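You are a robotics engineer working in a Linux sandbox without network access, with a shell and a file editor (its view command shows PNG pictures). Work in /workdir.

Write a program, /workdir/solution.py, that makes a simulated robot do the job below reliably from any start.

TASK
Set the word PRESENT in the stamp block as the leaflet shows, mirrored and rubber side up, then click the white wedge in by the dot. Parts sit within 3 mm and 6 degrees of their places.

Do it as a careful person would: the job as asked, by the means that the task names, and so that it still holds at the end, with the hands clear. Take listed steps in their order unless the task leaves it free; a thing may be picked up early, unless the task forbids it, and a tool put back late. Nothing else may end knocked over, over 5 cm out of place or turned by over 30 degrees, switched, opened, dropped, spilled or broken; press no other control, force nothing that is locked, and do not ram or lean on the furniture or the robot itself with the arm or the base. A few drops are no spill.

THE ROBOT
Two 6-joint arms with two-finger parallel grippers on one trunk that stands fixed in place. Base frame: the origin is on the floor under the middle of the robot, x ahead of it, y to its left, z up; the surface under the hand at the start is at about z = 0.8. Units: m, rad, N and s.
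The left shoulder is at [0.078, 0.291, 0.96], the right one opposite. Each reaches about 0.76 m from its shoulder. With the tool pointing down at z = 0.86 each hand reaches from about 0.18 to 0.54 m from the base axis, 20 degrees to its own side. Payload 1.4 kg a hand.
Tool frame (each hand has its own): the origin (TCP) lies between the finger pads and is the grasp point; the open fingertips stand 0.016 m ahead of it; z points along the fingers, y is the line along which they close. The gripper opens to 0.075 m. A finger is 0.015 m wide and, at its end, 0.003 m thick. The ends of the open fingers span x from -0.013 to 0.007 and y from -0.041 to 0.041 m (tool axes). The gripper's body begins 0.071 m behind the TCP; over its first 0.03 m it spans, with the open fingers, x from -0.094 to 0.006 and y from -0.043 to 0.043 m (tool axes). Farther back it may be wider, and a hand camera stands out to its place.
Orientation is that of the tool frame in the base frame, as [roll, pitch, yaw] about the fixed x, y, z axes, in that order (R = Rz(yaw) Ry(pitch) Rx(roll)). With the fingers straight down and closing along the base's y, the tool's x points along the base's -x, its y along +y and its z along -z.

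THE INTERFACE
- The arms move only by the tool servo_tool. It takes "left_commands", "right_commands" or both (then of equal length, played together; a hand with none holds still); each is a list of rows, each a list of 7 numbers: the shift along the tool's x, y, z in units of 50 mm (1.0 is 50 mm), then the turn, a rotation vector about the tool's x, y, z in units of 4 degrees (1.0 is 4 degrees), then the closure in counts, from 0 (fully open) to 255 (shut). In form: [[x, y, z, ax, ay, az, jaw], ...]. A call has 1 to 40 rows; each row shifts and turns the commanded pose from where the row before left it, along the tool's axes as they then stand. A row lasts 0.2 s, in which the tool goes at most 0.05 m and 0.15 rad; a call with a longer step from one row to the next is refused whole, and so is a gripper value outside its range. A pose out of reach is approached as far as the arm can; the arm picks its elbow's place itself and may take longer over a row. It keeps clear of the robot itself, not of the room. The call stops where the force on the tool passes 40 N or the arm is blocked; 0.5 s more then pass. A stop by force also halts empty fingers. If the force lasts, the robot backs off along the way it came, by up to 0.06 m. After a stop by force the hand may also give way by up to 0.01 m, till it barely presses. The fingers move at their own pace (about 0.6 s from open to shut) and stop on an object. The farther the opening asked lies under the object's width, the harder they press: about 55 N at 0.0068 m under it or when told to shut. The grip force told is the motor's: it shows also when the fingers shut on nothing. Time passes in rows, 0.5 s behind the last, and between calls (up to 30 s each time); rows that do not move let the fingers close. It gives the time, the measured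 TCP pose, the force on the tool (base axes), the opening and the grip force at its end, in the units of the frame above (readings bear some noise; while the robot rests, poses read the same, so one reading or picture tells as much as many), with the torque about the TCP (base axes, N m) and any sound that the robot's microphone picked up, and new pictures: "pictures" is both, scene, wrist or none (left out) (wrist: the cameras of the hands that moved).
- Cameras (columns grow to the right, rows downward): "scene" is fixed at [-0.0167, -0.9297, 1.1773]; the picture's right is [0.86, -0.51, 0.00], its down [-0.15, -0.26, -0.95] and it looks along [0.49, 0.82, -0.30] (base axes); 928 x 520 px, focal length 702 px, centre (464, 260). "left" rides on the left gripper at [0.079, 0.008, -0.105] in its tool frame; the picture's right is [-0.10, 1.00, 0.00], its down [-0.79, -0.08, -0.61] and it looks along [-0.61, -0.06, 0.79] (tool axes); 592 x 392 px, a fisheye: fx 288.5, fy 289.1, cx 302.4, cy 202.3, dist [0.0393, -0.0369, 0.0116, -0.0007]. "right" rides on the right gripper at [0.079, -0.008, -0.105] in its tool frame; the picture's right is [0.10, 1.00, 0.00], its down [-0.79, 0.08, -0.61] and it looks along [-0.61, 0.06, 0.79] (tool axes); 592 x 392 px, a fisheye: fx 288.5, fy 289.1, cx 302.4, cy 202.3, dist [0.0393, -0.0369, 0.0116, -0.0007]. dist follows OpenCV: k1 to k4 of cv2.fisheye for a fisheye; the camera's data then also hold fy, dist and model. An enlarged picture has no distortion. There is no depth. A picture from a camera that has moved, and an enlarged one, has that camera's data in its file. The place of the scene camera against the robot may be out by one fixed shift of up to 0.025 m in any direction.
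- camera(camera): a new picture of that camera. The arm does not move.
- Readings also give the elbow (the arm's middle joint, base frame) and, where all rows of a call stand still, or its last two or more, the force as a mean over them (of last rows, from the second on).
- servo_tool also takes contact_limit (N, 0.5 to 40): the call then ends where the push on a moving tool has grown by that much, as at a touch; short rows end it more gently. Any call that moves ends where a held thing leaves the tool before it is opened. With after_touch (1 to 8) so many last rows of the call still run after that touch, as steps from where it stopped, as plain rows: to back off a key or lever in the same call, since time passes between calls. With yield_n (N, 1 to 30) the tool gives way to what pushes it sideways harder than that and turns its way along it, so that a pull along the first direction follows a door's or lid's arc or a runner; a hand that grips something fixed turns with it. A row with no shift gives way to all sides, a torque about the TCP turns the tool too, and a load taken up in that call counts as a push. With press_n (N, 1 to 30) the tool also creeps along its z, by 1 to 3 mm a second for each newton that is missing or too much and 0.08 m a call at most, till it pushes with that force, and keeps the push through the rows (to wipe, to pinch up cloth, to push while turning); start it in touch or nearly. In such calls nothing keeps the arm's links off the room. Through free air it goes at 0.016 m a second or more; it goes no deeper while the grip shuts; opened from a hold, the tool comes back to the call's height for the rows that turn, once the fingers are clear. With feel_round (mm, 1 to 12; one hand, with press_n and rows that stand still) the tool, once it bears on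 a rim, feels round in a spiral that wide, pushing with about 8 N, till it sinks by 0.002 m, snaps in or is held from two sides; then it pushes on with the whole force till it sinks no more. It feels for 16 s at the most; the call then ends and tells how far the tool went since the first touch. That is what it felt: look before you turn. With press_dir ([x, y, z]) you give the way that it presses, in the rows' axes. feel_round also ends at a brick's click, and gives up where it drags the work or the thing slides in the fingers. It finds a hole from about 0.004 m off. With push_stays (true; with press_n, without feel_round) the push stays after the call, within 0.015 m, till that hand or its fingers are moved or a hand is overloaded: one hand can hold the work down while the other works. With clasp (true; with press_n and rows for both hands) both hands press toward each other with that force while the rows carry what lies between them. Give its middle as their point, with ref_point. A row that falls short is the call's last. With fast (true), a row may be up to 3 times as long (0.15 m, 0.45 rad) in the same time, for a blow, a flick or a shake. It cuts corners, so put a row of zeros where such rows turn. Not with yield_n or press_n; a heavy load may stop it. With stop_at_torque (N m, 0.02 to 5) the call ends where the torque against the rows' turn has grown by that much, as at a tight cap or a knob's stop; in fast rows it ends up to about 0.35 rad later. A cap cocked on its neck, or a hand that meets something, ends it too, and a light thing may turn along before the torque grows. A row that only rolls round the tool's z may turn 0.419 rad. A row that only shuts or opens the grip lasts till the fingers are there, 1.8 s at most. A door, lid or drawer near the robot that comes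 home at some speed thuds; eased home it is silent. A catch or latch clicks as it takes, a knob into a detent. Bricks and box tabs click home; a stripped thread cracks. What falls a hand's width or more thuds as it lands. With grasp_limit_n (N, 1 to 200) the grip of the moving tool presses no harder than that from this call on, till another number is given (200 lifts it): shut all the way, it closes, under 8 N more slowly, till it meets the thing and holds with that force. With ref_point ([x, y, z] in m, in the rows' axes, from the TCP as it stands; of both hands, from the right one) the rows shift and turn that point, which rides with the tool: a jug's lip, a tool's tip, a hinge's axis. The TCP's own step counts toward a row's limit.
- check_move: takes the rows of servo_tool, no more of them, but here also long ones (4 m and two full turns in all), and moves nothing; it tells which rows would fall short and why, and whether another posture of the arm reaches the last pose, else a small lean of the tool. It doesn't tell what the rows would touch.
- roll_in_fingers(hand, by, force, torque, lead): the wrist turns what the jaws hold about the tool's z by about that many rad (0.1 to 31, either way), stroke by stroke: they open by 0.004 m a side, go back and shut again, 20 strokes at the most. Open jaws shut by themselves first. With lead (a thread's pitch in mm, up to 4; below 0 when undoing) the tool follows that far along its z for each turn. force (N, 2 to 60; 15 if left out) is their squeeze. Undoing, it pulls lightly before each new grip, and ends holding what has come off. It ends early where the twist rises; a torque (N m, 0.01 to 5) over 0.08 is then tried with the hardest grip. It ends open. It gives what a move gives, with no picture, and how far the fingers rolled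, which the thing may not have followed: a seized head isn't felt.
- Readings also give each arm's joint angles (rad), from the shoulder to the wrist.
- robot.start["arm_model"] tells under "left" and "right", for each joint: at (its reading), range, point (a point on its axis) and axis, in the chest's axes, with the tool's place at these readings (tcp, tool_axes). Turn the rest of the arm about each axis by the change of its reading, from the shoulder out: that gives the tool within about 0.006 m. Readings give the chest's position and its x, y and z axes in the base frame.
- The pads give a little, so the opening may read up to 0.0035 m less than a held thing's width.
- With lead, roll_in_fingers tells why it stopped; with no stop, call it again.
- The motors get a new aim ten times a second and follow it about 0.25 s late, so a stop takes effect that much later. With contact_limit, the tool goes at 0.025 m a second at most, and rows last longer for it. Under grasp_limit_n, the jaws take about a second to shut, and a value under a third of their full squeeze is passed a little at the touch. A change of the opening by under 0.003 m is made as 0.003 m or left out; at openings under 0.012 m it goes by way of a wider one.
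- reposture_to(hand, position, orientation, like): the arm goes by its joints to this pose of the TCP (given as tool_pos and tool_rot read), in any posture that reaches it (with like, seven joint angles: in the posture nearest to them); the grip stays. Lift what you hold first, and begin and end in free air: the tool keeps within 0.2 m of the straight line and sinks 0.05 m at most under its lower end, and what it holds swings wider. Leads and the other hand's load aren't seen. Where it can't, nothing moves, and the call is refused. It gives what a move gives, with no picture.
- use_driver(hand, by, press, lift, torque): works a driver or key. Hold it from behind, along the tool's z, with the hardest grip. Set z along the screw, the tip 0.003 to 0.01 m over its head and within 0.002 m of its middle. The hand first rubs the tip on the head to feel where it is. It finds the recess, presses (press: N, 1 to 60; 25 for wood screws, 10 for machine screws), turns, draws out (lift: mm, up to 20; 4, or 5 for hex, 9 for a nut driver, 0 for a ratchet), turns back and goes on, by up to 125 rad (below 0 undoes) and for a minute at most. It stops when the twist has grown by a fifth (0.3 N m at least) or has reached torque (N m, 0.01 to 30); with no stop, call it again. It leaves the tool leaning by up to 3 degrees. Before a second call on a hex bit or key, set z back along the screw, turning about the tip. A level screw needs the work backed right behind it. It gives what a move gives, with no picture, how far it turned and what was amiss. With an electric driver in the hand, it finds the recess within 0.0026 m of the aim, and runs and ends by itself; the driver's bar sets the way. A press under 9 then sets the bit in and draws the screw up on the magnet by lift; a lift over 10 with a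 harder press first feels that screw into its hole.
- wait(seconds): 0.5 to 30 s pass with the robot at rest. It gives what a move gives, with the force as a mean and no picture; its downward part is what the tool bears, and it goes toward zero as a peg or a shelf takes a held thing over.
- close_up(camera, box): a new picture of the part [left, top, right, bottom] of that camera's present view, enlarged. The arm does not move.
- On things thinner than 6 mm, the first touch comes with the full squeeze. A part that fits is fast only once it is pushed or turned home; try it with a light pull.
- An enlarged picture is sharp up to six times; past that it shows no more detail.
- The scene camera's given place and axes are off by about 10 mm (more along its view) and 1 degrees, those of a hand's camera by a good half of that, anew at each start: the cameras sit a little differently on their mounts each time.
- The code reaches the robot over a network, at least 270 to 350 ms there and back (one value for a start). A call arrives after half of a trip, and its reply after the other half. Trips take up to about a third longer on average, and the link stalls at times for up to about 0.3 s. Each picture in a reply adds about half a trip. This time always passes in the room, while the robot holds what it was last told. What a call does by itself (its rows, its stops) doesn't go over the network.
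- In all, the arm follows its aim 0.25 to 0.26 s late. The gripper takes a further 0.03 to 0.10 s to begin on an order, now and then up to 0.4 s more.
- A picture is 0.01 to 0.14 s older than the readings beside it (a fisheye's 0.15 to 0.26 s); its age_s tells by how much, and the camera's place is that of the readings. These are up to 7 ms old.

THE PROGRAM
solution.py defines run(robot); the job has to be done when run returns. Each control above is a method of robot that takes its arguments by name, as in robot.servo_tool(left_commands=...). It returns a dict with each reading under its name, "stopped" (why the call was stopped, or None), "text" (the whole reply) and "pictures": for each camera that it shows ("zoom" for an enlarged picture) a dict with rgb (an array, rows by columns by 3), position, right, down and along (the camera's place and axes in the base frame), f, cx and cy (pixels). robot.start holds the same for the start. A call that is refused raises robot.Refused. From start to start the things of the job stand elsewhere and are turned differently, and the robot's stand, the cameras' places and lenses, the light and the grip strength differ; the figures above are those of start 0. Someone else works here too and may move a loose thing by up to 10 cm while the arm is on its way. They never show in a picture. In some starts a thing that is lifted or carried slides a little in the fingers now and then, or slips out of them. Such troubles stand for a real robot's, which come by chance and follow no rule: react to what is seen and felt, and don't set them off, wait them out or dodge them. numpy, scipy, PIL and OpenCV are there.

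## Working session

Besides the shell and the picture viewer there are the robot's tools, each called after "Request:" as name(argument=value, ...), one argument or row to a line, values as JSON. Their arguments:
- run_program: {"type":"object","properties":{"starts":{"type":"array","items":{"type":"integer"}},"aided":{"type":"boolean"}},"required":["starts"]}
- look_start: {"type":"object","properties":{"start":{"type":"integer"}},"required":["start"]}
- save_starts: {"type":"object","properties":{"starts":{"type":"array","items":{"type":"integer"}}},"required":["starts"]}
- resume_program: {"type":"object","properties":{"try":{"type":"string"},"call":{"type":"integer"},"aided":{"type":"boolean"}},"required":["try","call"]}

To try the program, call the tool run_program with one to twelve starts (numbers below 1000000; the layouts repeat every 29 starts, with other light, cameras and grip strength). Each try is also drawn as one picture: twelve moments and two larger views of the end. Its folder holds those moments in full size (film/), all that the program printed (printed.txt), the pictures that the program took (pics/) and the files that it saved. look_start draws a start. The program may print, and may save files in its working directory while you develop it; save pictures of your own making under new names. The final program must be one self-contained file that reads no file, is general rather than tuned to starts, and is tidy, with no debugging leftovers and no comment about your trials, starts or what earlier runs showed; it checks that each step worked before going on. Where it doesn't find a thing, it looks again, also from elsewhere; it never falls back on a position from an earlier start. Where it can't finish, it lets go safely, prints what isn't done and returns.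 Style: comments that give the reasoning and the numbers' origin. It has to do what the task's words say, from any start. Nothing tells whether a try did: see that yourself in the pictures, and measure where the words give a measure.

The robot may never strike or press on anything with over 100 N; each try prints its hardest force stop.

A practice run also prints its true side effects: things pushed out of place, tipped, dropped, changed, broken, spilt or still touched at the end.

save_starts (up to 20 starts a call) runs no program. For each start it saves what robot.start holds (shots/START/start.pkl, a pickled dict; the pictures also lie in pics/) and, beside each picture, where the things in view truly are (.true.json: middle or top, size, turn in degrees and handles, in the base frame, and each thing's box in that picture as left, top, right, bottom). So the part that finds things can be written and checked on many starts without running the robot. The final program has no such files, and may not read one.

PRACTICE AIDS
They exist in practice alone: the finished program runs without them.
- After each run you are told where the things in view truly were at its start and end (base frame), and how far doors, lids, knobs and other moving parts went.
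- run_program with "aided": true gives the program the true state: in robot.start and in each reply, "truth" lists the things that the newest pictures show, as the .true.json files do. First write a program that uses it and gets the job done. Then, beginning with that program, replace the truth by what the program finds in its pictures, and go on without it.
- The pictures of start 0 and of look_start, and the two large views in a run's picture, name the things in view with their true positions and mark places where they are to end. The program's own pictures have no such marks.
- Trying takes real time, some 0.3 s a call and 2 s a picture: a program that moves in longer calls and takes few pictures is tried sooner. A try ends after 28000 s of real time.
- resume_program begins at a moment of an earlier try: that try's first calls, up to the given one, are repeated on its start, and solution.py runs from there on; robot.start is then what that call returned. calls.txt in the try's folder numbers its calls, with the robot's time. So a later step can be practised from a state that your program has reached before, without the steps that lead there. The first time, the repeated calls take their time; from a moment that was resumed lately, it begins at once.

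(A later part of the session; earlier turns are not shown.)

```bash
cd /workdir && cat src/5_scene.py src/6_room.py
```

```text
# ---------------------------------------------------------------------------------------------
# Finding the fingers, the block, the leaflet and the loose parts
# ---------------------------------------------------------------------------------------------

# A finger's outline as its camera sees it (tool frame, y from the finger's inner face): down the
# outer front edge, across the tip and back up the inner rear edge.
FINGER_OUTLINE = np.array([[7.6, 20.3, -45], [6.5, 7.6, -11.7], [6.0, 3.0, 16], [6.0, 0.4, 16],
                           [-6.7, 0.4, 16.3], [-31.5, 0.4, -18]]) / 1000


def fit_mount(picture, side, opening):
    """The camera's true pose in the tool frame, from the open fingers' outlines; None if unclear."""
    corners = FINGER_OUTLINE + [0, opening / 2, 0]
    edges = np.vstack([segment(a, b, 0.002) for a, b in zip(corners, corners[1:])])
    edges = np.vstack([edges, edges * [1, -1, 1, -1, 1, -1]])
    view = View(picture, nominal_mount(side), [])
    light = view.tone.mean(2)
    pixels, normals = view.edge_normals(np.eye(4), edges)
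    inward = view.pixels(np.c_[np.full(len(edges), -0.005), np.sign(edges[:, 1]) * (opening / 2 + 0.006),
                               np.full(len(edges), -0.02)]) - pixels
    outward = -np.sign(np.median((inward * normals).sum(1)))
    # The mount may be out by some 5 mm, and by more along the view: try all shifts to 3 times that.
    shifts = grid(np.arange(-14, 15), np.arange(-14, 15), np.arange(-24, 25, 3)) / 1000 @ view.pose[:3, :3].T
    places, beside = view.pixels(edges[::3, :3] + shifts[:, None]), 1.5 * outward * normals[::3]
    contrast = (sample(light, places + beside) - sample(light, places - beside)).clip(-1, 3).mean(1)
    T = pose(p=shifts[contrast.argmax()])
    for reach in (3, 2, 1.5, 1.5):
        pixels, normals = view.edge_normals(T, edges)
        offsets = np.arange(-reach - 1, reach + 1.1, 0.25)
        rise = np.gradient(profiles(light, pixels, normals, offsets), axis=1) * 4 * outward
        offset, steepness = nearest_peak(rise, offsets, reach)
        slopes = view.edge_slopes(T, edges, pixels, normals)
        step, _ = robust_step(slopes, offset, 0.3 * ramp(steepness, 0.1, 1), reach / 5,
                              firmness([0.02] * 3 + [0.01] * 3), untwist(inv(T)))
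        T = T @ twist(step)
    fitting = (np.abs(offset - slopes @ step) < 0.5) & (steepness > 0.3)
    return inv(T) @ view.pose if fitting.mean() > 0.65 else None


def plan_view(view, xs, ys, z):
    """The picture laid onto a level plane, rows along x: its points, colours and what is seen."""
    points = grid(xs, ys, [z])
    shape = (len(xs), len(ys))
    return (points.reshape(shape + (3,)), sample(view.rgb, view.pixels(points)).reshape(shape + (3,)),
            view.sees(points).reshape(shape))


def guess_block(view):
    """Likely poses of the block in a view posed in the base frame: a reddish bar on a yellowish board."""
    cell = 0.004
    points, rgb, seen = plan_view(view, np.arange(0.15, 0.85, cell), np.arange(-0.55, 0.55, cell), 0.8 - TABLE_Z - 0.01)
    logs = np.log(rgb + 6)
    red = (logs[..., 0] - logs[..., 1]).clip(0, 0.45)
    yellow = (logs[..., 0] - logs[..., 2]).clip(0, 0.45)
    red, yellow = (np.where(seen, m, m[seen].mean()).astype(np.float32) for m in (red, yellow))
    found = []
    for yaw in rad(np.arange(-30, 31, 6)):
        x, y, _ = (grid(np.arange(-45, 46), np.arange(-72, 73), [0]) * cell @ rot(2, yaw)).T.reshape(3, 91, 145)
        score = 0
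        for image, outside in ((red, np.maximum(np.abs(x) - BLOCK_X, np.abs(y) - BLOCK_Y)),
                               (yellow, np.maximum(np.abs(x - BOARD_MID) - BOARD_X, np.abs(y) - BOARD_Y))):
            inner, ring = outside < 0, (outside > 0.005) & (outside < 0.035)
            score = score + cv2.filter2D(image, -1, (inner / inner.sum() - ring / ring.sum()).astype(np.float32))
        best = np.unravel_index(score.argmax(), score.shape)
        found.append((score[best], pose(rot(2, yaw), points[best] + 0.01 * UP)))
    return [T for _, T in sorted(found, key=lambda pair: -pair[0])[:3]]


def slide_along(view, T, solids, spread):
    """The long edges fit as well at any shift along the slot, so the short ones are tried at each."""
    edges = FIXTURE.edges[FIXTURE.short]
    edges = edges[~hidden(view.eye, apply(T, edges[:, :3]), carried(T, solids))]
    shifts = np.arange(-80, 81) * 0.0005
    poses = T @ pose(p=np.outer(shifts, (0, 1, 0)))
    points = apply(poses, edges[:, :3])
    pixels = view.pixels(points)
    across = unit(view.pixels(apply(poses, edges[:, :3] + 1e-4 * edges[:, 3:])) - pixels)[..., ::-1] * [0.7, -0.7]
    steepness = norm(sample(view.tone, pixels + across) - sample(view.tone, pixels - across), axis=-1) / 1.4
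    seen = view.sees(points.reshape(-1, 3)).reshape(steepness.shape)
    votes = (seen * (ramp(steepness, 0.1, 0.6) - 0.3)).sum(1)
    # A shift has to win six points more than staying does, and yet more if it is beyond the spread.
    return poses[(votes - 6 * ramp(np.abs(shifts), 0, 0.004) - 0.15 * (shifts / spread) ** 2).argmax()]


def fit_fixture(view, covariance, solids, rough, ends):
    """How the block and board seem displaced in a view, the covariance of that, and the share of
    their edges that fit. If rough, their colours first draw the fit in from 30 pixels away.
    Without ends, only the edges along the slot are used."""
    T, prior = np.eye(4), np.linalg.inv(covariance)
    logs = np.log(view.tone ** 2 + 4)
    red, yellow = (logs[..., 0] - logs[..., 1]).clip(0, 0.45), (logs[..., 0] - logs[..., 2]).clip(-0.1, 0.4)
    for reach in (30, 24, 16, 10) * rough + (6, 4, 5, 3, 3):
        if reach == 5 and ends:
            T = slide_along(view, T, solids, np.sqrt(covariance[1, 1]))
        ok = view.sees(apply(T, FIXTURE.edges[:, :3]), carried(T, solids)) & (ends | ~FIXTURE.short)
        if reach > 6:                              # only where the block and the board end
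            far = (np.cross(FIXTURE.edges[:, 3:], UP) * (view.eye - FIXTURE.edges[:, :3])).sum(1) < 0
            ok &= np.isin(FIXTURE.names, ("foot", "board foot")) | np.isin(FIXTURE.names, ("rim", "board")) & far
        if ok.sum() < 30:
            return np.eye(4), covariance, 0.0
        edges = FIXTURE.edges[ok]
        pixels, normals = view.edge_normals(T, edges)
        if reach > 6:
            offsets = np.arange(-reach - 5.0, reach + 5.5)
            of_board = np.isin(FIXTURE.names[ok], ("board", "board foot"))[:, None]
            sums = np.where(of_board, *(profiles(m, pixels, normals, offsets) for m in (yellow, red))).cumsum(1)
            rise = (sums[:, :-10] + sums[:, 10:] - 2 * sums[:, 5:-5]) / 5
            offset, height = nearest_peak(rise, offsets[5:-5] + 0.5, reach)
            weights, scale = ramp(height, 0, 0.12) ** 2, reach / 6
        else:
            offset, steepness = find_edges(view, pixels, normals, reach)
            weights, scale = ramp(steepness, 0, 0.6) ** 2, reach / 4
        slopes = view.edge_slopes(T, edges, pixels, normals)
        # Neighbouring points of an edge err alike, so five count as one.
        step, information = robust_step(slopes, offset, weights / 5, scale, prior, untwist(inv(T)))
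        T = T @ twist(step)
    fits, short = (np.abs(offset - slopes @ step) < 1) & (weights > 0.1), FIXTURE.short[ok]
    share = min((fits[kind].sum() + 4) / (kind.sum() + 5) for kind in (short, ~short))
    return T, np.linalg.inv(information), share


# The leaflet's stand (origin in the middle of its foot): a sheet that leans back by 30 degrees.
LEAFLET_FOOT, LEAFLET_LENGTH, LEAFLET_HALF = -0.099, 0.309, 0.21
# Its brown drawings of the block, as corners in mm: to the left of its middle, and up the sheet.
LEAFLET_DRAWINGS = [[(192, 212), (102, 201), (105, 173), (194, 187)], [(87, 200), (-203, 200), (-203, 152), (87, 160)],
                    [(197, 77), (118, 69), (124, 17), (197, 26)], [(88, 103), (-48, 87), (-45, 45), (90, 63)],
                    [(-62, 88), (-199, 88), (-199, 49), (-62, 49)]]


def find_leaflet(views):
    """The pose of the leaflet's stand beside the board, and how well its drawings match."""
    across, up, _ = grid(np.arange(-200, 201, 12), np.arange(8, 240, 12), [0]).T
    brown = np.array([any(cv2.pointPolygonTest(np.float32(d), (a, u), False) > 0 for d in LEAFLET_DRAWINGS)
                      for a, u in zip(across, up)]) * 1.0
    sheet = np.c_[LEAFLET_FOOT + up / 2000, across / 1000, 0.002 + up / 1000 * np.cos(rad(30))]
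    centre = np.array([-0.04, -0.5, 0.0])
    for span in ((0.13, 0.12, 0.27), (0.02, 0.02, 0.05)):
        places = centre + grid(*(np.linspace(-s, s, 13) for s in span))
        poses = pose(rot(2, places[:, 2]), np.c_[places[:, :2], np.full(len(places), TABLE_Z)])
        points = apply(poses, sheet)
        match = 0
        for view in views:
            pixels = view.pixels(points)
            chroma, brightness = view.chroma(sample(blur(view.rgb, 1.5), pixels))
            height, width = view.rgb.shape[:2]
            seen = (brightness > -1.3) & (np.abs(pixels - [width / 2, height / 2]) < [width / 2, height / 2]).all(-1)
            looks_brown = ramp(chroma[..., 0], 0.06, 0.18)
            match = match + (seen * (looks_brown - 0.3) * (brown - brown.mean())).mean(1) / brown.var()
        centre = places[match.argmax()]
    return poses[match.argmax()], match.max()


def colour_spots(view, colours):
    """For each colour, the places on or round the board where the picture shows a patch of it
    that is about as large as a part. The wedge (None) stands out only against the board."""
    cell = 0.002
    points, rgb, seen = plan_view(view, np.arange(-0.26, 0.2, cell), np.arange(-0.36, 0.36, cell), -0.016)
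    found = {}
    for colour in colours:
        patch = view.likeness(rgb, colour)[BODY] * seen
        if colour is None:
            behind = view.eye + (points - view.eye) * (BOARD_Z - view.eye[2]) / (-0.016 - view.eye[2])
            patch *= (ground(behind) > TABLE_Z) * (norm(view.chroma(rgb)[0], axis=-1) < 0.2)
            patch = cv2.morphologyEx(patch, cv2.MORPH_OPEN, np.ones((3, 3)))
        if colour == "orange":                     # the block's brown is much the same hue
            patch *= 1 - 0.8 * hidden(view.eye, (points - 0.007 * UP).reshape(-1, 3), FIXTURE.solids[1:], 0.002).reshape(seen.shape)
        amount = blur(patch, 0.008 / cell)
        peaks = (amount == cv2.dilate(amount, np.ones((11, 11)))) & (amount > 0.1)
        found[colour] = points[peaks][np.argsort(-amount[peaks])[:3]]
    return found
# ---------------------------------------------------------------------------------------------
# What the arms must keep clear of
# ---------------------------------------------------------------------------------------------

TIP = grid((0.006, -0.0065), (0, 0.003), [0.016])  # a fingertip's corners; y from its inner face


def hand_balls(opening):
    """Balls (x, y, z, radius) in the tool frame that stand for the gripper and its camera. Away
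    from the fingertips the radius includes room for a degree or two of error."""
    balls = []
    # Sections of a finger: z, rear x, thickness, radius.
    for z, back, thick, radius in ((0.016, -0.0065, 0.003, 0), (0.008, -0.012, 0.0045, 0), (0, -0.018, 0.006, 0),
                                   (-0.012, -0.027, 0.008, 0.001), (-0.026, -0.041, 0.013, 0.002),
                                   (-0.04, -0.057, 0.019, 0.003), (-0.051, -0.09, 0.022, 0.003)):
        xs = np.linspace(back, 0.006, 2 + int((0.006 - back) / 0.016))
        for s in (1, -1):
            balls += [(x, s * (opening / 2 + thick), z, radius) for x in xs]
            balls += [(x, s * opening / 2, z, radius) for x in (xs[0], xs[-1])]
    balls += [(*p, 0.005) for p in grid(np.linspace(-0.092, 0.004, 5), (-0.045, -0.022, 0, 0.022, 0.045), [-0.068])]
    balls += [(*p, 0.008) for p in grid((-0.09, -0.044, 0.002), (-0.042, 0.042), [-0.09])]
    balls += [(x, y, z, 0.005) for x, z in ((0.099, -0.114), (0.082, -0.13), (0.086, -0.1)) for y in (-0.017, 0.017)]
    balls += [(x, 0, -0.116, 0.012) for x in (0.015, 0.04, 0.065)]
    balls += [(-0.044, 0, z, 0.038) for z in (-0.11, -0.14, -0.17)]
    return np.array(balls)


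# Balls on the forearm and on the wrist's first link, by their place in the chain of links().
ARM_BALLS = {2: np.array([(x, 0, 0.06, 0.045) for x in (0.05, 0.1, 0.15, 0.2, 0.245)]),
             3: np.array([(0.035, 0, 0.04, 0.04), (0.074, 0, 0.06, 0.043), (0.074, 0, 0.0, 0.035)])}


class Room:
    """The surroundings as convex solids."""

    def __init__(self, parts, leaflet, parked):
        """parts: those that stand in the way; parked: the other hand's tool pose."""
        things = [grid((BOARD_MID - BOARD_X, BOARD_MID + BOARD_X), (-BOARD_Y, BOARD_Y), (-0.1, BOARD_Z)),
                  grid((-BLOCK_X, BLOCK_X), (-BLOCK_Y, BLOCK_Y), (-0.1, 0)),
                  # The painter's things behind the board: pens and a lid close by, then a jar, then bottles.
                  grid((0.145, 0.5), (-0.6, 0.6), (-0.1, TABLE_Z + 0.02)),
                  grid((0.086, 0.5), (0.165, 0.26), (-0.1, TABLE_Z + 0.016)),
                  grid((0.135, 0.5), (0.08, 0.2), (-0.1, TABLE_Z + 0.09)),
                  grid((0.24, 0.5), (-0.6, 0.6), (-0.1, 0.25)),
                  apply(parked, grid((-0.11, 0.11), (-0.07, 0.07), (-0.3, 0.03)))]
        things += [grid((-CLEAT_X, CLEAT_X), (s * SLOT_Y, s * CLEAT_Y), (-0.1, CLEAT_Z)) for s in (1, -1)]
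        # A stamp's rubber is narrower than its body, so its box ends at the plate.
        things += [apply(part.pose, grid((-1, 1), (-1, 1), (-1, 0.9)) * part.half) for part in parts]
        # The stand: its sheet, taken as 16 mm thick so that it cannot slip between the hand's balls,
        # its foot plate, and the space between its two props.
        sheet = pose(rot(1, rad(30)), (LEAFLET_FOOT, 0, 0))
        ends = (-LEAFLET_HALF - 0.003, LEAFLET_HALF + 0.003)
        things += [apply(leaflet @ sheet, grid((-0.002, 0.014), ends, (0, LEAFLET_LENGTH))),
                   apply(leaflet, grid((LEAFLET_FOOT, -LEAFLET_FOOT), ends, (-0.1, 0.003))),
                   apply(leaflet, [(x, y, z) for x, z in ((-0.099, 0), (0.03, 0.22), (0.099, 0)) for y in (-0.135, 0.135)])]
        self.things = [(corners.min(0) - 0.07, corners.max(0) + 0.07, solid(corners).astype(np.float32))
                       for corners in things]

    def gaps(self, points):
        """The distance of each point from the nearest solid, up to 7 cm."""
        flat = points.reshape(-1, 3).astype(np.float32)
        x, y, z = np.ascontiguousarray(flat.T)
        gaps = np.minimum(z - TABLE_Z, 0.07)
        for low, high, planes in self.things:
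            near = np.flatnonzero((x > low[0]) & (x < high[0]) & (y > low[1]) & (y < high[1]) & (z < high[2]))
            beyond = planes[:, :3] @ flat[near].T + planes[:, 3:]
            gaps[near] = np.minimum(gaps[near], norm(beyond.clip(0), axis=0) + beyond.max(0).clip(None, 0))
        return gaps.reshape(points.shape[:-1])
```

```bash
cd /workdir && cat src/7_hand.py src/8_plan.py
```

```text
# ---------------------------------------------------------------------------------------------
# One arm with its gripper and camera
# ---------------------------------------------------------------------------------------------

class Setback(Exception):
    """A step did not work out; the job looks again and goes on from what it finds."""


FULL_OPENING = 0.075
# A moving joint trails its command by its friction. Measured in slow steps (rad): the middle of
# that band, and its half width.
LAG_MIDDLE = np.array([0, -0.003, -0.0015, 0, 0, 0])
LAG = np.array([0.005, 0.017, 0.004, 0.0065, 0.008, 0.0065])
# How far the readings may be out before any picture: each joint's zero, the arm's base against
# the block, and a rest at the tool that changes with the posture.
ERROR_SPREAD = np.r_[[0.035] * 6, 0.025, 0.025, 0.012, 0.01, 0.01, 0.1, [0.0015] * 3, [0.007] * 3]


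class Hand:
    """Moves one arm, and learns from its pictures where that arm truly is."""

    def __init__(self, robot, side):
        self.robot, self.side = robot, side
        self.mount = nominal_mount(side)
        self.base = np.eye(4)                      # the base frame in the block's, once that is found
        self.errors, self.covariance = np.zeros(18), np.diag(ERROR_SPREAD ** 2)
        self.read(robot.start)
        self.aim = self.command = self.pictured = self.joints
        self.heading = np.zeros(6)                 # to which side of its friction band each joint leans
        self.in_step = False                       # whether command is what the robot aims at
        self.jaw = FULL_OPENING
        self.load = None                           # the held part, and its pose in the tool frame
        self.home = ik(side, pose(attitude(0, 8), (0.24, 0.33 * SIDES[side], 1.03)))

    # ----- Where the arm is

    def read(self, reply):
        self.reply = reply
        turn = Rotation.from_euler("xyz", reply[f"{self.side}_tool_rot"]).as_matrix()
        self.reading = pose(turn, reply[f"{self.side}_tool_pos"])
        self.joints = ik(self.side, self.reading)
        self.opening = reply[f"{self.side}_opening"]

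    def tool_at(self, q, errors=None):
        errors = self.errors if errors is None else errors
        return twist(errors[..., 6:12]) @ self.base @ fk(self.side, q + errors[..., :6]) @ twist(errors[..., 12:])

    @property
    def tool(self):
        return self.tool_at(self.joints)

    def solve(self, T):
        """The joint readings at which the tool truly stands at T."""
        base = twist(self.errors[6:12]) @ self.base
        return ik(self.side, inv(base) @ T @ inv(twist(self.errors[12:]))) - self.errors[:6]

    def clearances(self, q, room, opening, load=None):
        """The gap between the room and each ball of the arm, the hand and its load."""
        chain = links(self.side, q + self.errors[:6])
        base = twist(self.errors[6:12]) @ self.base
        balls = hand_balls(opening)
        if load:
            corners = grid((-1, 0, 1), (-1, 0, 1), (-1, 1)) * load[0].half
            balls = np.vstack([balls, np.c_[apply(load[1], corners), np.zeros(len(corners))]])
        groups = [(self.tool_at(q), balls)] + [(base @ chain[k], group) for k, group in ARM_BALLS.items()]
        points = np.concatenate([apply(T, group[:, :3]) for T, group in groups], -2)
        return room.gaps(points) - np.concatenate([group[:, 3] for _, group in groups])

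    def strain(self, T, room, opening, lift=0.03):
        """A cost of tool poses: nil with room all round, infinite where the arm cannot stand or
        cannot rise straight up by lift."""
        q = self.solve(T)
        slack = np.minimum(joint_room(q), joint_room(self.solve(pose(p=lift * UP) @ T)))
        cost = np.full(len(T), np.inf)
        # 0.05 rad leave room for the friction band and for small corrections.
        ok = np.flatnonzero(slack > 0.05)
        for chunk in np.array_split(ok, len(ok) // 1500 + 1) if len(ok) else []:
            gaps = self.clearances(q[chunk], room, opening)
            cost[chunk] = np.where(gaps.min(1) > 0.001, 0.25 * (ramp(gaps, 0.008, 0) ** 2).sum(1), np.inf)
        return cost + ramp(slack, 0.2, 0.05) ** 2

    # ----- Seeing

    def view_of(self, picture):
        fingers = carried(inv(self.mount), finger_solids(self.opening))
        return View(picture, self.tool @ self.mount, fingers)

    def picture(self):
        return self.robot.camera(camera=self.side)["pictures"][self.side]

    def look(self, solids):
        """A new picture, placed by the block and board in it."""
        view = self.view_of(self.picture())
        self.place(view, solids)
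        return view

    def place(self, view, solids):
        """Fits a view to the block and lets a Kalman filter put the misfit down to the arm's errors."""
        kept = np.r_[np.ones(12), [np.exp(-norm(self.joints - self.pictured) / 0.5) * 0.9] * 6]
        self.errors = self.errors * kept
        self.covariance = self.covariance * np.outer(kept, kept) + np.diag((1 - kept ** 2) * ERROR_SPREAD ** 2)
        self.pictured = self.joints
        view.pose = self.tool @ self.mount
        slopes = untwist(self.tool_at(self.joints, self.errors + 1e-5 * np.eye(18)) @ inv(self.tool)).T * 1e5
        before = slopes @ self.covariance @ slopes.T
        unsure = np.trace(before[:3, :3]) > 0.008 ** 2
        for rough, ends in [(True, True)] if unsure else [(False, True), (True, True), (False, False)]:
            shift, after, share = fit_fixture(view, before, solids, rough, ends)
            if share > 0.68:
                gain = self.covariance @ slopes.T @ np.linalg.inv(before)
                self.errors = self.errors + gain @ untwist(inv(shift))
                self.covariance = self.covariance - gain @ (before - after) @ gain.T
                view.pose, view.placed = inv(shift) @ view.pose, True
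                break
        view.balance()
        log("  place", self.side, "share %.2f" % share, "rough" * rough + "long" * (not ends), (untwist(inv(self.tool) @ shift @ self.tool) * 1e3).round(1))
        return view.placed

    def doubt_base(self):
        """The board lies loose, and a push on the block may have slid it by a millimetre or two."""
        self.covariance[[6, 7, 11], [6, 7, 11]] += np.array([0.0015, 0.0015, 0.005]) ** 2

    def enlarge(self, view, point, size):
        """A close-up of size (m) across round a point of the view just taken."""
        half = int(np.clip(view.scale(point) * size * 500, 48, 190))
        limit = np.array(view.rgb.shape[1::-1]) - half
        x, y = np.clip(view.pixels(point), half, limit).astype(int).tolist()
        reply = self.robot.close_up(camera=self.side, box=[x - half, y - half, x + half, y + half])
        zoom = View(reply["pictures"]["zoom"], view.pose, view.fingers)
        zoom.board_colour = view.board_colour
        return zoom

    # ----- Moving

    def rows(self, commands):
        T = fk(self.side, np.vstack([self.command, commands]))
        steps = untwist(inv(T[:-1]) @ T[1:])
        jaw = round(255 * (1 - self.jaw / FULL_OPENING))
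        return np.c_[steps[:, :3] / 0.05, np.degrees(steps[:, 3:]) / 4, np.full(len(steps), jaw)].tolist()

    def send(self, commands, **options):
        """Plays joint commands, a row each. A stop ends it with a Setback."""
        for first in range(0, len(commands), 40):
            batch = commands[first:first + 40]
            self.read(self.robot.servo_tool(**{f"{self.side}_commands": self.rows(batch)}, **options))
            self.command = batch[-1]
            if "out of reach" in self.reply["text"]:
                self.in_step = False
            if self.reply["stopped"]:
                self.rest()
                raise Setback(f"the {self.side} arm stopped: {self.reply['stopped']}")

    def rest(self):
        """After the robot has moved by its own rules, its aim is only known to be near the reading."""
        self.aim = self.command = self.joints
        self.heading, self.in_step = np.zeros(6), False

    def get_in_step(self):
        """Rows are relative, so in free air the aim is set anew by an absolute move on the spot."""
        q = np.clip(self.command, JOINT_LOW + 0.02, JOINT_HIGH - 0.02)
        T = fk(self.side, q)
        try:
            self.read(self.robot.reposture_to(
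                hand=self.side, position=T[:3, 3].tolist(), like=self.reply[f"{self.side}_joint angles"],
                orientation=Rotation.from_matrix(T[:3, :3]).as_euler("xyz").tolist()))
            self.command, self.in_step = q, True
        except self.robot.Refused:
            pass

    def between(self, a, b, step):
        """Joint angles from a (left out) to b, at most step and 0.13 rad apart at the tool."""
        T = fk(self.side, np.linspace(a, b, 9))
        moves = untwist(inv(T[:-1]) @ T[1:])
        count = 8 * max(norm(moves[:, :3], axis=1).max() / step, norm(moves[:, 3:], axis=1).max() / 0.13)
        return np.linspace(a, b, int(count) + 2)[1:]

    def follow(self, path, step=0.04, trim=0.0):
        """Goes through joint readings, each command leading its joint by the friction band."""
        commands, start = [self.command], self.joints
        for q in path:
            self.heading = np.clip(self.heading + (q - start) / 0.004, -1, 1)
            lead = LAG_MIDDLE + LAG * self.heading + trim
            if len(commands) > 1 and step > 0.02:  # the arm trails by a row, and would cut the corner
                commands.append(commands[-1])
            commands.extend(self.between(commands[-1], np.clip(q + lead, JOINT_LOW + 0.015, JOINT_HIGH - 0.015), step))
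            start = q
        self.aim = start
        self.send(commands[1:])

    def straight(self, T, step=0.012):
        """Moves the tool along a line to T."""
        start = self.tool
        move = untwist(inv(start) @ T)
        shares = np.linspace(0, 1, int(norm(move[:3]) / 0.012) + 2)[1:]
        path = self.solve(start @ twist(shares[:, None] * move))
        if joint_room(path).min() < -0.1:
            raise Setback("a pose is out of reach")
        self.follow(path, step)

    def settle(self, T, tolerance, point=(0, 0, 0.012), tries=5):
        """Corrects until a point of the tool is within tolerance (x, y, z) of its place at T."""
        q, trim = self.solve(T), np.zeros(6)
        for attempt in range(tries + 1):
            miss = apply(self.tool, [point])[0] - apply(T, [point])[0]
            log("  settle", attempt, (miss * 1e3).round(1), ((q - self.joints) * 1e3).round())
            if (np.abs(miss) < tolerance).all() or attempt == tries:
                return miss
            # A joint that is still short of where it was heading has more friction than allowed for.
            short = q - self.joints
            trim = np.where(short * self.heading > 0, trim + 0.7 * short * (norm(q - self.aim) < 0.02), 0.5 * trim)
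            self.follow([q], trim=trim.clip(-0.03, 0.03))

    def rise(self, height):
        """Goes straight up, as far as the joints allow."""
        path = self.solve(pose(p=np.linspace(0, height, 5)[1:, None] * UP) @ self.tool)
        path = path[path[:, 2] > 0.3]
        if len(path):
            self.follow(np.clip(path, JOINT_LOW + 0.02, JOINT_HIGH - 0.02), 0.015)

    def set_jaw(self, opening):
        self.jaw = min(opening, FULL_OPENING)
        self.send([self.command] * 2)

    def is_empty(self):
        """Whether the fingers have shut as far as they were told, on nothing."""
        return self.opening < self.jaw + 0.002

    def route(self, goal, room):
        """The shortest of some simple joint paths to the goal that keeps clear of the room, if any."""
        start, opening = self.joints, max(self.opening, self.jaw)

        def raised(q, height):
            above = self.solve(pose(p=height * UP) @ self.tool_at(q))
            return np.clip(above if above[2] > 0.3 else q, JOINT_LOW + 0.03, JOINT_HIGH - 0.03)

        def keeps_clear(a, b):
            qs = np.vstack([a, self.between(a, b, 0.012)])
            gaps = self.clearances(qs, room, opening, self.load)
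            # 15 mm all round while travelling; near the ends, as much as there is there.
            tools = self.tool_at(qs)[:, :3, 3]
            needed = np.full(gaps.shape, 0.015)
            for place, there in ends:
                needed = np.minimum(needed, there - 0.003 + 0.2 * norm(tools - place, axis=1)[:, None])
            return (gaps > needed).all()

        ends = [(self.tool_at(q)[:3, 3], self.clearances(q, room, opening, self.load)) for q in (start, goal)]
        s = SIDES[self.side]
        middles = self.solve(pose(attitude(-25 * s, np.array([15, 25, 25, 25])),
                                  [(-0.1, 0.06 * s, 0.12), (-0.08, 0, 0.16), (-0.15, 0.02 * s, 0.2), (-0.04, -0.05 * s, 0.12)]))
        middles = [[]] + [[q] for q in middles if joint_room(q) > 0.03] + [[raised((start + goal) / 2, 0.06)], [self.home]]
        heights = (0, 0.03, 0.07, 0.12)
        paths = [[raised(start, up)] * (up > 0) + middle + [raised(goal, down)] * (down > 0) + [goal]
                 for up, middle, down in product(heights, middles, heights)]
        known = {}
        for path in sorted(paths, key=lambda path: norm(np.diff([start] + path, axis=0), axis=1).sum()):
            for a, b in zip([start] + path, path):
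                key = a.tobytes() + b.tobytes()
                if key not in known:
                    known[key] = keeps_clear(a, b)
                if not known[key]:
                    break
            else:
                return path
        return None

    def travel(self, goal, room):
        if not self.in_step:
            self.get_in_step()
        path = self.route(goal, room)
        if not path:
            raise Setback(f"the {self.side} arm has no free way")
        self.follow(path)
# ---------------------------------------------------------------------------------------------
# Planning grasps
# ---------------------------------------------------------------------------------------------

GRASP_STEP = rad(5)
SPARE_OPENING = 0.016                              # 8 mm beside each finger on the way down
INSERT_DEPTH = 0.0065                              # deep enough for the slot to guide a part that is let go
INSERT_GAP = 0.007                                 # to its neighbour: along the slot, pictures may be 3 mm out
# Turns about the closing line, in grasp steps, from which a part let go still falls onto the face
# that was meant, and their costs. Even the wedge on its narrow foot tips over only at 20 degrees.
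ASKEW = [(0, 0.0), (1, 0.3), (-1, 0.3), (2, 0.9), (-2, 0.9)]


class Grasps:
    """All the tool's orientations in a part's frame: the line that it closes along, which way
    round, and its turn about that line. Lines 0 to 2 are the part's axes; the others are the
    diagonals of its faces, which serve to fetch it from where no hand can stand square to it."""

    def __init__(self, part):
        diagonals = [unit(part.half * signs) for s in (1, -1) for signs in ((1, s, 0), (1, 0, s), (0, 1, s))]
        turns, widths = [], []
        for line in list(np.eye(3)) + diagonals:
            z = np.eye(3)[np.abs(line).argmin()]
            about = Rotation.from_rotvec(np.outer(np.arange(72) * GRASP_STEP, line)).as_matrix()
            turns += [about @ np.c_[np.cross(y, z), y, z] for y in (line, -line)]
            widths.append(np.ptp(part.skin @ line))
        self.turns, self.widths = np.vstack(turns), np.array(widths)
        self.lines = np.repeat(np.arange(len(widths)), 144)


def tilt_of(R):
    """How far the fingers lean toward the camera's side, in degrees."""
    return np.degrees(np.arctan2(-R[..., 2, 0], -R[..., 2, 2]))


def usable(R):
    """Whether the tool may stand so by the table: beyond -40 degrees its heel touches, beyond 55
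    its camera. Its fingers must also close about level."""
    return (np.abs(tilt_of(R) - 7.5) < 48) & (np.abs(R[..., 2, 1]) < 0.45)


def grasp_pose(part, T, turn, width, start=None):
    """The tool's pose, turned as given in the part's frame, that takes a part at T by its top
    11 mm or so; and how far the fingertips then reach below that top. The pads start over the
    part's middle, or at start (part's frame), and are drawn up from there."""
    heights = apply(T, part.skin)[..., 2]
    top, bottom = heights.max(-1), heights.min(-1)
    tips = np.vstack([(TIP + [0, y, 0]) * [1, s, 1] for s in (1, -1) for y in (width / 2, (width + SPARE_OPENING) / 2)])
    tool = T @ pose(turn, turn @ [0.002, 0, -0.01] if start is None else start)
    corners = apply(tool, tips)
    under = np.max([ground(corners + offset) for offset in grid((-0.002, 0.002), (-0.002, 0.002), [0])], 0)
    wanted = bottom + np.clip(top - bottom - 0.011, 0, 0.012)
    # The tips stay 3.5 mm off the ground, or just 2 where a part stands out little from the slot.
    under += np.clip(top[..., None] - under - 0.007, 0.002, 0.0035)
    rise = np.maximum(wanted - corners[..., 2].min(-1), (under - corners[..., 2]).max(-1)).clip(0)
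    upward = UP - tool[..., :3, 1] * tool[..., 2:3, 1]             # within the plane between the fingers
    tool[..., :3, 3] += upward * (rise / upward[..., 2])[..., None]
    return tool, top - corners[..., 2].min(-1) - rise


def grasp_costs(hand, part, grasps, poses, room):
    """The cost of each grasp for a part at each of the poses."""
    R = poses[:, None, :3, :3] @ grasps.turns
    costs = np.full(R.shape[:2], np.inf)
    for line, width in enumerate(grasps.widths):
        which, grasp = np.nonzero(usable(R) & (grasps.lines == line))
        if len(which):
            tools, depth = grasp_pose(part, poses[which], grasps.turns[grasp], width)
            costs[which, grasp] = (hand.strain(tools, room, width + SPARE_OPENING)
                                   + np.where(depth > 0.0035, 2.5 * ramp(depth, 0.01, 0.0035) ** 2, np.inf)
                                   + 0.3 * ramp(np.abs(tilt_of(tools[:, :3, :3])), 15, 50) ** 2
                                   + 4 * np.abs(tools[:, 2, 1]) + 0.5 * (line == 2) + 1.5 * (line > 2))
    return costs


def slot_poses(part, y):
    """The part's poses in the slot: letter upright as seen from the robot, and for a part that is
    alike either way also half turned."""
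    yaws = rad([-90, 90][:1 + part.symmetric])
    return pose(rot(2, yaws), (0, y, part.half[2] - INSERT_DEPTH))


def insertion_strain(hand, tools, room):
    """The camera must see the slot from above, so leaning toward it costs."""
    return hand.strain(tools, room, 2 * PART_Y + 0.002, 0.035) + 3.5 * ramp(tilt_of(tools[:, :3, :3]), 15, 50)


def free_places(room, count=7):
    """Well-spread places on the board with the most room round them."""
    points = grid(np.arange(-0.11, 0.051, 0.01), np.arange(-0.2, 0.201, 0.01), [BOARD_Z])
    ring = np.vstack([[0, 0, 0]] + [rot(2, np.arange(12) * np.pi / 6) @ [r, 0, 0] for r in (0.012, 0.026, 0.04, 0.055)])
    blocked = room.gaps(points[:, None] + ring + 0.006 * UP) < 0.004
    radius = np.where(blocked, norm(ring, axis=1), 0.07).min(1) + 0.01 * (1 - blocked.mean(1))
    places = []
    while len(places) < count and radius.max() > 0.025:
        places.append(points[radius.argmax()])
        radius[norm(points - places[-1], axis=1) < 0.055] = 0
    return np.array(places).reshape(-1, 3)


class Plan:
    """The cheapest chain of grasps that takes a part from where it lies into the slot, by way of
    set-downs on free places of the board where one grasp does not do."""

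    def __init__(self, hands, part, y, rooms, tried):
        self.part, self.goals, grasps = part, slot_poses(part, y), Grasps(part)
        faces = [np.eye(3)]
        if part.pose[2, 2] < 0.8:                  # it needs turning over, maybe in two goes
            faces += [rot(1, np.pi / 2), rot(1, -np.pi / 2)] + [rot(0, np.pi / 2), rot(0, -np.pi / 2)] * bool(part.colour)
        if part.pose[2, 2] < -0.5:
            faces.append(rot(0, np.pi))
        turns = (rot(2, rad(np.arange(0, 360, 30)))[:, None] @ faces).reshape(-1, 3, 3)
        self.stops = part.settled(pose(turns, free_places(rooms[0])[:, None]).reshape(-1, 4, 4))
        standing = part.settled(pose(p=(-0.08, 0, 0)))

        take, put, insert = [], [], []
        for hand, room in zip(hands, rooms):
            costs = grasp_costs(hand, part, grasps, np.concatenate([self.stops, part.pose[None]]), room)
            take.append(costs)
            by_turn = costs[:-1].reshape(len(self.stops), -1, 72)
            put.append(np.min([np.roll(by_turn, k, 2) + extra for k, extra in ASKEW], 0).reshape(costs[:-1].shape))
            insert.append(np.full(len(grasps.turns), np.inf))
            ok = usable(grasps.turns) & (grasps.lines == 1)
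            held = inv(standing) @ grasp_pose(part, standing, grasps.turns[ok], 2 * PART_Y)[0]
            insert[-1][ok] = np.min([insertion_strain(hand, goal @ held, room) for goal in self.goals], 0)
        take, put, insert = np.hstack(take), np.hstack(put), np.hstack(insert)

        # Each grasp costs 2. onward: the cost of going on with a grasp once the part is held in it.
        onward = insert
        for _ in range(4):
            self.remaining = 2 + (take[:-1] + onward).min(1)
            onward = np.minimum(insert, (put + self.remaining[:, None]).min(0))
        total = take[-1] + onward
        for hand, turn in tried:                   # after a failure, prefer another way
            alike = np.einsum("gij,ij->g", part.pose[:3, :3] @ grasps.turns, turn) > 2.85
            total.reshape(len(hands), -1)[hands.index(hand), alike] += 1.5
        best = total.argmin()
        grasp = best % len(grasps.turns)
        self.cost, self.hand = total[best], hands[best // len(grasps.turns)]
        self.turn, self.square = grasps.turns[grasp], grasps.lines[grasp] < 3
        self.width = grasps.widths[grasps.lines[grasp]]
        # The fingers must sit high enough on the part for the way that it will stand next, too.
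        after = standing if onward[best] == insert[best] else self.stops[(put[:, best] + self.remaining).argmin()]
        self.start = (inv(after) @ grasp_pose(part, after, self.turn, self.width)[0])[:3, 3]

    def tool(self):
        """The tool's pose for the first grasp, from the part's latest pose."""
        return grasp_pose(self.part, self.part.pose, self.turn, self.width, self.start)[0]

    def destination(self, held, room):
        """For the part as it truly sits in the hand: the cost of going on, whether that is straight
        into the slot, and the pose to bring it to."""
        across = abs(held[1, 1]) > 0.97            # held by the faces that meet the slot's walls
        direct = insertion_strain(self.hand, self.goals @ inv(held), room) if across else [np.inf]
        options = [(np.min(direct), True, self.goals[np.argmin(direct)])]
        for k, extra in ASKEW:
            turned = inv(held)[:3, :3] @ rot(1, k * GRASP_STEP) @ held[:3, :3]
            poses = self.part.settled(self.stops @ pose(turned))
            tools = poses @ inv(held)
            ok = np.flatnonzero(usable(tools[:, :3, :3]) & np.isfinite(self.remaining))
            if len(ok):
                costs = self.hand.strain(tools[ok], room, self.width + 0.012) + extra + self.remaining[ok]
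                options.append((costs.min(), False, poses[ok[costs.argmin()]]))
        return min(options, key=lambda option: option[0])
```

```bash
cd /workdir && sed -n 1,270p src/9_job.py
```

```text
# ---------------------------------------------------------------------------------------------
# Looking
# ---------------------------------------------------------------------------------------------

# Scores of merit(): in close-ups true poses get over 0.6 and false ones under 0.55; wide pictures
# show less, and what they suggest is always checked in a close-up before it is gripped.
SURE, LIKELY = 0.57, 0.48


class Bench:
    """What is known of the things on the table, and the looking that keeps it true."""

    def __init__(self, robot):
        self.hands = [Hand(robot, side) for side in SIDES]
        self.hand = self.hands[0]                  # the one at work; the other waits at home
        self.word = [Part(*entry) for entry in WORD]
        self.wedge = self.word[-1]
        self.parts = self.word + [Part(*entry) for entry in SPARES]
        self.leaflet = None
        self.ruled_out = []                        # colours and places that proved to be no part

    def others(self, part=None):
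        return [other for other in self.parts if other.pose is not None and other is not part]

    def solids(self, part=None):
        """What may hide this part: the block, the board and all other parts."""
        poses = [(other, other.pose) for other in self.others(part) if not other.lost]
        if self.hand.load and self.hand.load[0] is not part:
            poses.append((self.hand.load[0], self.hand.tool @ self.hand.load[1]))
        return FIXTURE.solids + [carried(T, [other.solid])[0] for other, T in poses]

    def room(self, part=None, hand=None):
        """A lost part still counts where it was, in case it was only overlooked."""
        other = self.hands[(hand or self.hand) is self.hands[0]]
        return Room(self.others(part), self.leaflet, other.tool_at(other.home))

    def use(self, hand):
        if hand is not self.hand:
            self.hand.travel(self.hand.home, self.room())
            self.hand = hand

    # ----- The first look round

    def leave_start(self):
        """Brings both hands home, away from the leaflet's stand, which is as high as they are."""
        for hand in self.hands:
            hand.get_in_step()
            start = hand.reading
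            x, y, z = start[:3, 3]
            places = []
            if z < 0.95:
                # A low hand has the leaning sheet over it or before it, and steps out first.
                places = [(x, y + 0.11, z), (x - 0.1, y + 0.11, z + 0.1)] if x > 0.4 else [(x - 0.06, y, z)]
                places.append((min(x - 0.06, 0.28), places[-1][1], 1.03))
            hand.follow([ik(hand.side, pose(start[:3, :3], place)) for place in places] + [hand.home], 0.025)

    def calibrate(self, hand):
        """Finds the camera's true place on the gripper, against several backgrounds if need be."""
        mounts = []
        for shift in (None, (0, 0), (0.04, -0.08), (-0.03, -0.04), (0.04, 0)):
            if shift is None:
                picture = hand.robot.start["pictures"][hand.side]
            else:
                place = (shift[0], shift[1] * SIDES[hand.side], 0)
                hand.follow([ik(hand.side, pose(p=place) @ fk(hand.side, hand.home))])
                picture = hand.picture()
            mounts += [mount for mount in [fit_mount(picture, hand.side, hand.opening)] if mount is not None]
            if len(mounts) == 2:
                break
        if not mounts:
            raise Setback(f"the {hand.side} camera does not show the fingers clearly")
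        hand.mount = mounts[0] @ twist(untwist(inv(mounts[0]) @ mounts[-1]) / 2)

    def find_block(self, hand):
        """Looks for the block from one high place after another."""
        s = SIDES[hand.side]
        for x, y, yaw in ((0.33, 0.12, -25), (0.3, 0.03, -10), (0.27, 0.2, -10), (0.33, 0.18, -45), (0.27, 0.1, 0)):
            hand.follow([ik(hand.side, pose(attitude(yaw * s, 10), (x, y * s, 1.0)))])
            picture = hand.picture()
            for guess in guess_block(hand.view_of(picture)):
                hand.base = inv(guess)
                view = hand.view_of(picture)
                if hand.place(view, FIXTURE.solids):
                    return view
            hand.base = np.eye(4)
        raise Setback("the stamp block was not found")

    def survey(self):
        self.leave_start()
        for hand in self.hands:
            self.calibrate(hand)
        left, right = self.hands
        views = [self.find_block(left)]
        # From its home the right hand sees the leaflet, and mostly the block too.
        right.base = twist(left.errors[6:12]) @ left.base
        views.append(right.look(FIXTURE.solids))
        if not views[-1].placed:
            left.follow([left.home])
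            right.base = np.eye(4)
            self.find_block(right)
            right.follow([right.home])
            views[-1] = right.look(FIXTURE.solids)
        self.leaflet, match = find_leaflet(views)
        log("leaflet", self.leaflet[:2, 3], match)
        self.notice(views[0])
        for point in ((-0.05, 0.1, BOARD_Z), (-0.05, -0.13, BOARD_Z)):
            self.go_and_see(np.array(point), 0.27)
            self.spot_wedge(self.look())

    # ----- Looking for parts

    def go_and_see(self, point, distance, wanted=UP, seen_from=(), part=None):
        """Brings a camera to where it sees a point from about the wanted direction, and from
        elsewhere than before."""
        yaws, tilts, offs = grid(np.arange(-120, 121, 15), np.arange(-35, 21, 5), (4, 12, 20)).T
        R = attitude(yaws, tilts)
        options = []
        for hand in self.hands:
            # The point is to show so many degrees above the picture's middle, where the fingers end.
            rays = (R @ hand.mount[:3, :3] @ rot(0, rad(offs)))[..., 2]
            room = self.room(hand=hand)
            for reach in distance * np.array([1, 1.2, 1.5]):
                eyes = point - reach * rays
                tools = pose(R, eyes - R @ hand.mount[:3, 3])
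                q = hand.solve(tools)
                ok = np.flatnonzero(joint_room(q) > 0.06)
                ok = ok[hand.clearances(q[ok], room, FULL_OPENING).min(1, initial=1) > 0.02]
                # Seen from 20 degrees aside, a part shows its sides as well as its top.
                cost = ((np.arccos(-rays[ok] @ wanted) - rad(20)) / rad(20)) ** 2
                for eye in seen_from:
                    cost += 4 * ramp(norm(rays[ok] - unit(point - eye), axis=1), 0.6, 0.2)
                block = apply(inv(tools[ok] @ hand.mount), grid([0], (-BLOCK_Y, 0, BLOCK_Y), [0]))
                slopes = block[..., :2] / block[..., 2:].clip(0.01)
                cost += 1 - ((np.abs(slopes[..., 0]) < 1.2) & (np.abs(slopes[..., 1] + 0.25) < 0.45)).mean(1)
                cost += 0.4 * norm(q[ok] - hand.joints, axis=1) + 0.7 * (hand is not self.hand) + 3 * (reach / distance - 1)
                options += [(c, hand, q[k], eyes[k]) for c, k in zip(cost, ok)]
        solids = self.solids(part) if part else []
        options = sorted(options, key=lambda option: option[0])[:40]
        for _, hand, q, eye in sorted(options, key=lambda option: hidden(option[3], point[None], solids)[0])[:5]:
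            self.use(hand)
            hand.jaw = FULL_OPENING
            if hand.route(q, self.room()):
                return hand.travel(q, self.room())
        raise Setback("no camera can be brought to see that place")

    def look(self):
        """A picture by the hand at work, from which all that is known is brought up to date."""
        view = self.hand.look(self.solids())
        if view.placed:
            self.notice(view)
        return view

    def notice(self, view):
        """Marks loose stamps that are no longer where they were as lost, and looks for the lost ones."""
        for part in self.others():
            if part.lost or part.seated or not part.colour:
                continue
            solids, middle = self.solids(part), part.pose[:3, 3]
            if view.scale(middle) < 0.9 or view.sees(apply(part.pose, part.skin[::7]), solids).mean() < 0.6:
                continue
            points = np.vstack([middle + grid(*[(-0.006, 0, 0.006)] * 3), apply(part.pose, part.spots)])
            if view.likeness(sample(view.rgb, view.pixels(points)), part.colour)[BODY].mean() < 0.06:
                log("  gone", part.name, middle)
                part.lost = True
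            elif view.scale(middle) > 1.35 * part.detail:
                self.adopt(part, view, [middle])
        lost = [part for part in self.parts if part.lost and part.colour]
        spots = colour_spots(view, {part.colour for part in lost}) if lost else {}
        for part in lost:
            self.adopt(part, view, [spot for spot in spots[part.colour] if self.is_open(part, spot)])

    def is_open(self, part, place):
        """Whether a place is neither another part's nor ruled out for this one."""
        taken = [other.pose[:3, 3] for other in self.others(part) if not other.lost]
        taken += [spot for colour, spot in self.ruled_out if colour == part.colour]
        if self.hand.load:
            taken.append((self.hand.tool @ self.hand.load[1])[:3, 3])
        return all(norm(place - spot) > 0.013 for spot in taken)

    def adopt(self, part, view, places, least=LIKELY):
        """Takes the best pose near any of the places as the part's, if it is good enough."""
        found = [locate([view], part, place, 10, self.solids(part))[0] for place in places]
        score, T = max((pair for pair in found if self.is_open(part, pair[1][:3, 3])), key=lambda pair: pair[0], default=(0, None))
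        if score > least:
            part.pose, part.detail, part.lost = T, view.scale(T[:3, 3]), False
            log("  adopt", part.name, "%.2f" % score, describe(T, part))

    def spot_wedge(self, view, on_paper=False):
        """Checks what might be the wedge in close-ups. On the board it shows as a pale patch, on
        the white paper round the board by its edges alone."""
        wedge = self.wedge
        if not wedge.lost:
            return
        places = list(colour_spots(view, [None])[None])
        if on_paper:
            strip = outline(rectangle(BOARD_X + 0.022, BOARD_Y + 0.022, TABLE_Z + 0.008, BOARD_MID), 0.033)[:, :3]
            strip = strip[view.sees(strip, self.solids()) & (norm(strip - view.eye, axis=1) < 0.3)]
            found = sorted((locate([view], wedge, place, 24, self.solids())[0] for place in strip), key=lambda pair: -pair[0])
            log("  paper", [("%.2f" % score, (T[:2, 3] * 1e3).round()) for score, T in found[:4]])
            places += [T[:3, 3] for score, T in found if score > LIKELY and self.is_open(wedge, T[:3, 3])][:3]
        for place in places:
            if wedge.lost and self.is_open(wedge, place):
                self.adopt(wedge, self.hand.enlarge(view, place, 0.075), [place], SURE)

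    def search(self, part):
        """Looks over the board and the table round it until something like the part turns up."""
        for distance in (0.23, 0.19, 0.3):
            for x, y in ((0.06, -0.13), (-0.1, -0.16), (0.06, 0.02), (-0.12, 0.0), (-0.1, 0.17), (0.04, 0.17), (0, -0.25)):
                self.go_and_see(np.array([x, y, BOARD_Z]), distance)
                view = self.look()
                if part is self.wedge:
                    self.spot_wedge(view, on_paper=True)
                if not part.lost:
                    return
            self.ruled_out.clear()
        raise Setback(f"the {part.name} was not found")

    def inspect(self, part):
        """Finds how a part lies, in close-ups from as many sides as it takes to be sure."""
        zooms = []
        for _ in range(9):
            if part.lost:
                zooms = []
                self.search(part)
            before = part.pose[:3, 3]
            wanted = unit(UP + 0.8 * part.pose[:3, 2] * bool(part.colour))
            self.go_and_see(before, 0.17, wanted, [zoom.eye for zoom in zooms], part)
            view = self.look()
            if part.lost or norm(part.pose[:3, 3] - before) > 0.025:
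                zooms = []
                continue
            zooms.insert(0, self.hand.enlarge(view, part.pose[:3, 3], 0.075))
            solids = self.solids(part)
            found = locate(zooms, part, part.pose[:3, 3], 14, solids)
            for axis in range(3):                  # the same box, the other way round
                T = fit_resting(zooms, part, found[0][1] @ pose(rot(axis, np.pi)), solids)
                found.append((merit(zooms, part, T, solids), T))
            score, T = max(found, key=lambda pair: pair[0])
            rival = max((other for other, A in found if difference(part, A, T) > 0.005), default=0)
            log("inspect", part.name, self.hand.side, "%.2f rival %.2f" % (score, rival), describe(T, part), show(zooms[0], part, T))
            if score > SURE - 0.1:
                part.pose, part.detail = T, zooms[0].scale(T[:3, 3])
            if score > SURE and (score - rival > 0.05 or len(zooms) == 3):
                return
            if score < SURE - 0.1 or len(zooms) == 3:
                self.ruled_out.append((part.colour, before))
                part.lost = True
        raise Setback(f"the {part.name} could not be made out")


# ---------------------------------------------------------------------------------------------
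# The job
# ---------------------------------------------------------------------------------------------

class Job(Bench):
    """Takes the parts to the slot, one after the other."""

    # ----- Taking and putting down

    def check_place(self, part):
        """Refines a part's pose from where the hand stands, just before it is gripped."""
        view = self.look()
        if part.lost:
            raise Setback(f"the {part.name} has been moved")
        zoom, solids = self.hand.enlarge(view, part.pose[:3, 3], 0.06), self.solids(part)
        T = fit_resting([zoom], part, part.pose, solids)
        score = merit([zoom], part, T, solids)
        if score < 0.7:
            # From a flat angle a small error of the arm shifts the part far in the picture.
            found = [pair for pair in locate([zoom], part, part.pose[:3, 3], 10, solids) if pair[0] > score]
```

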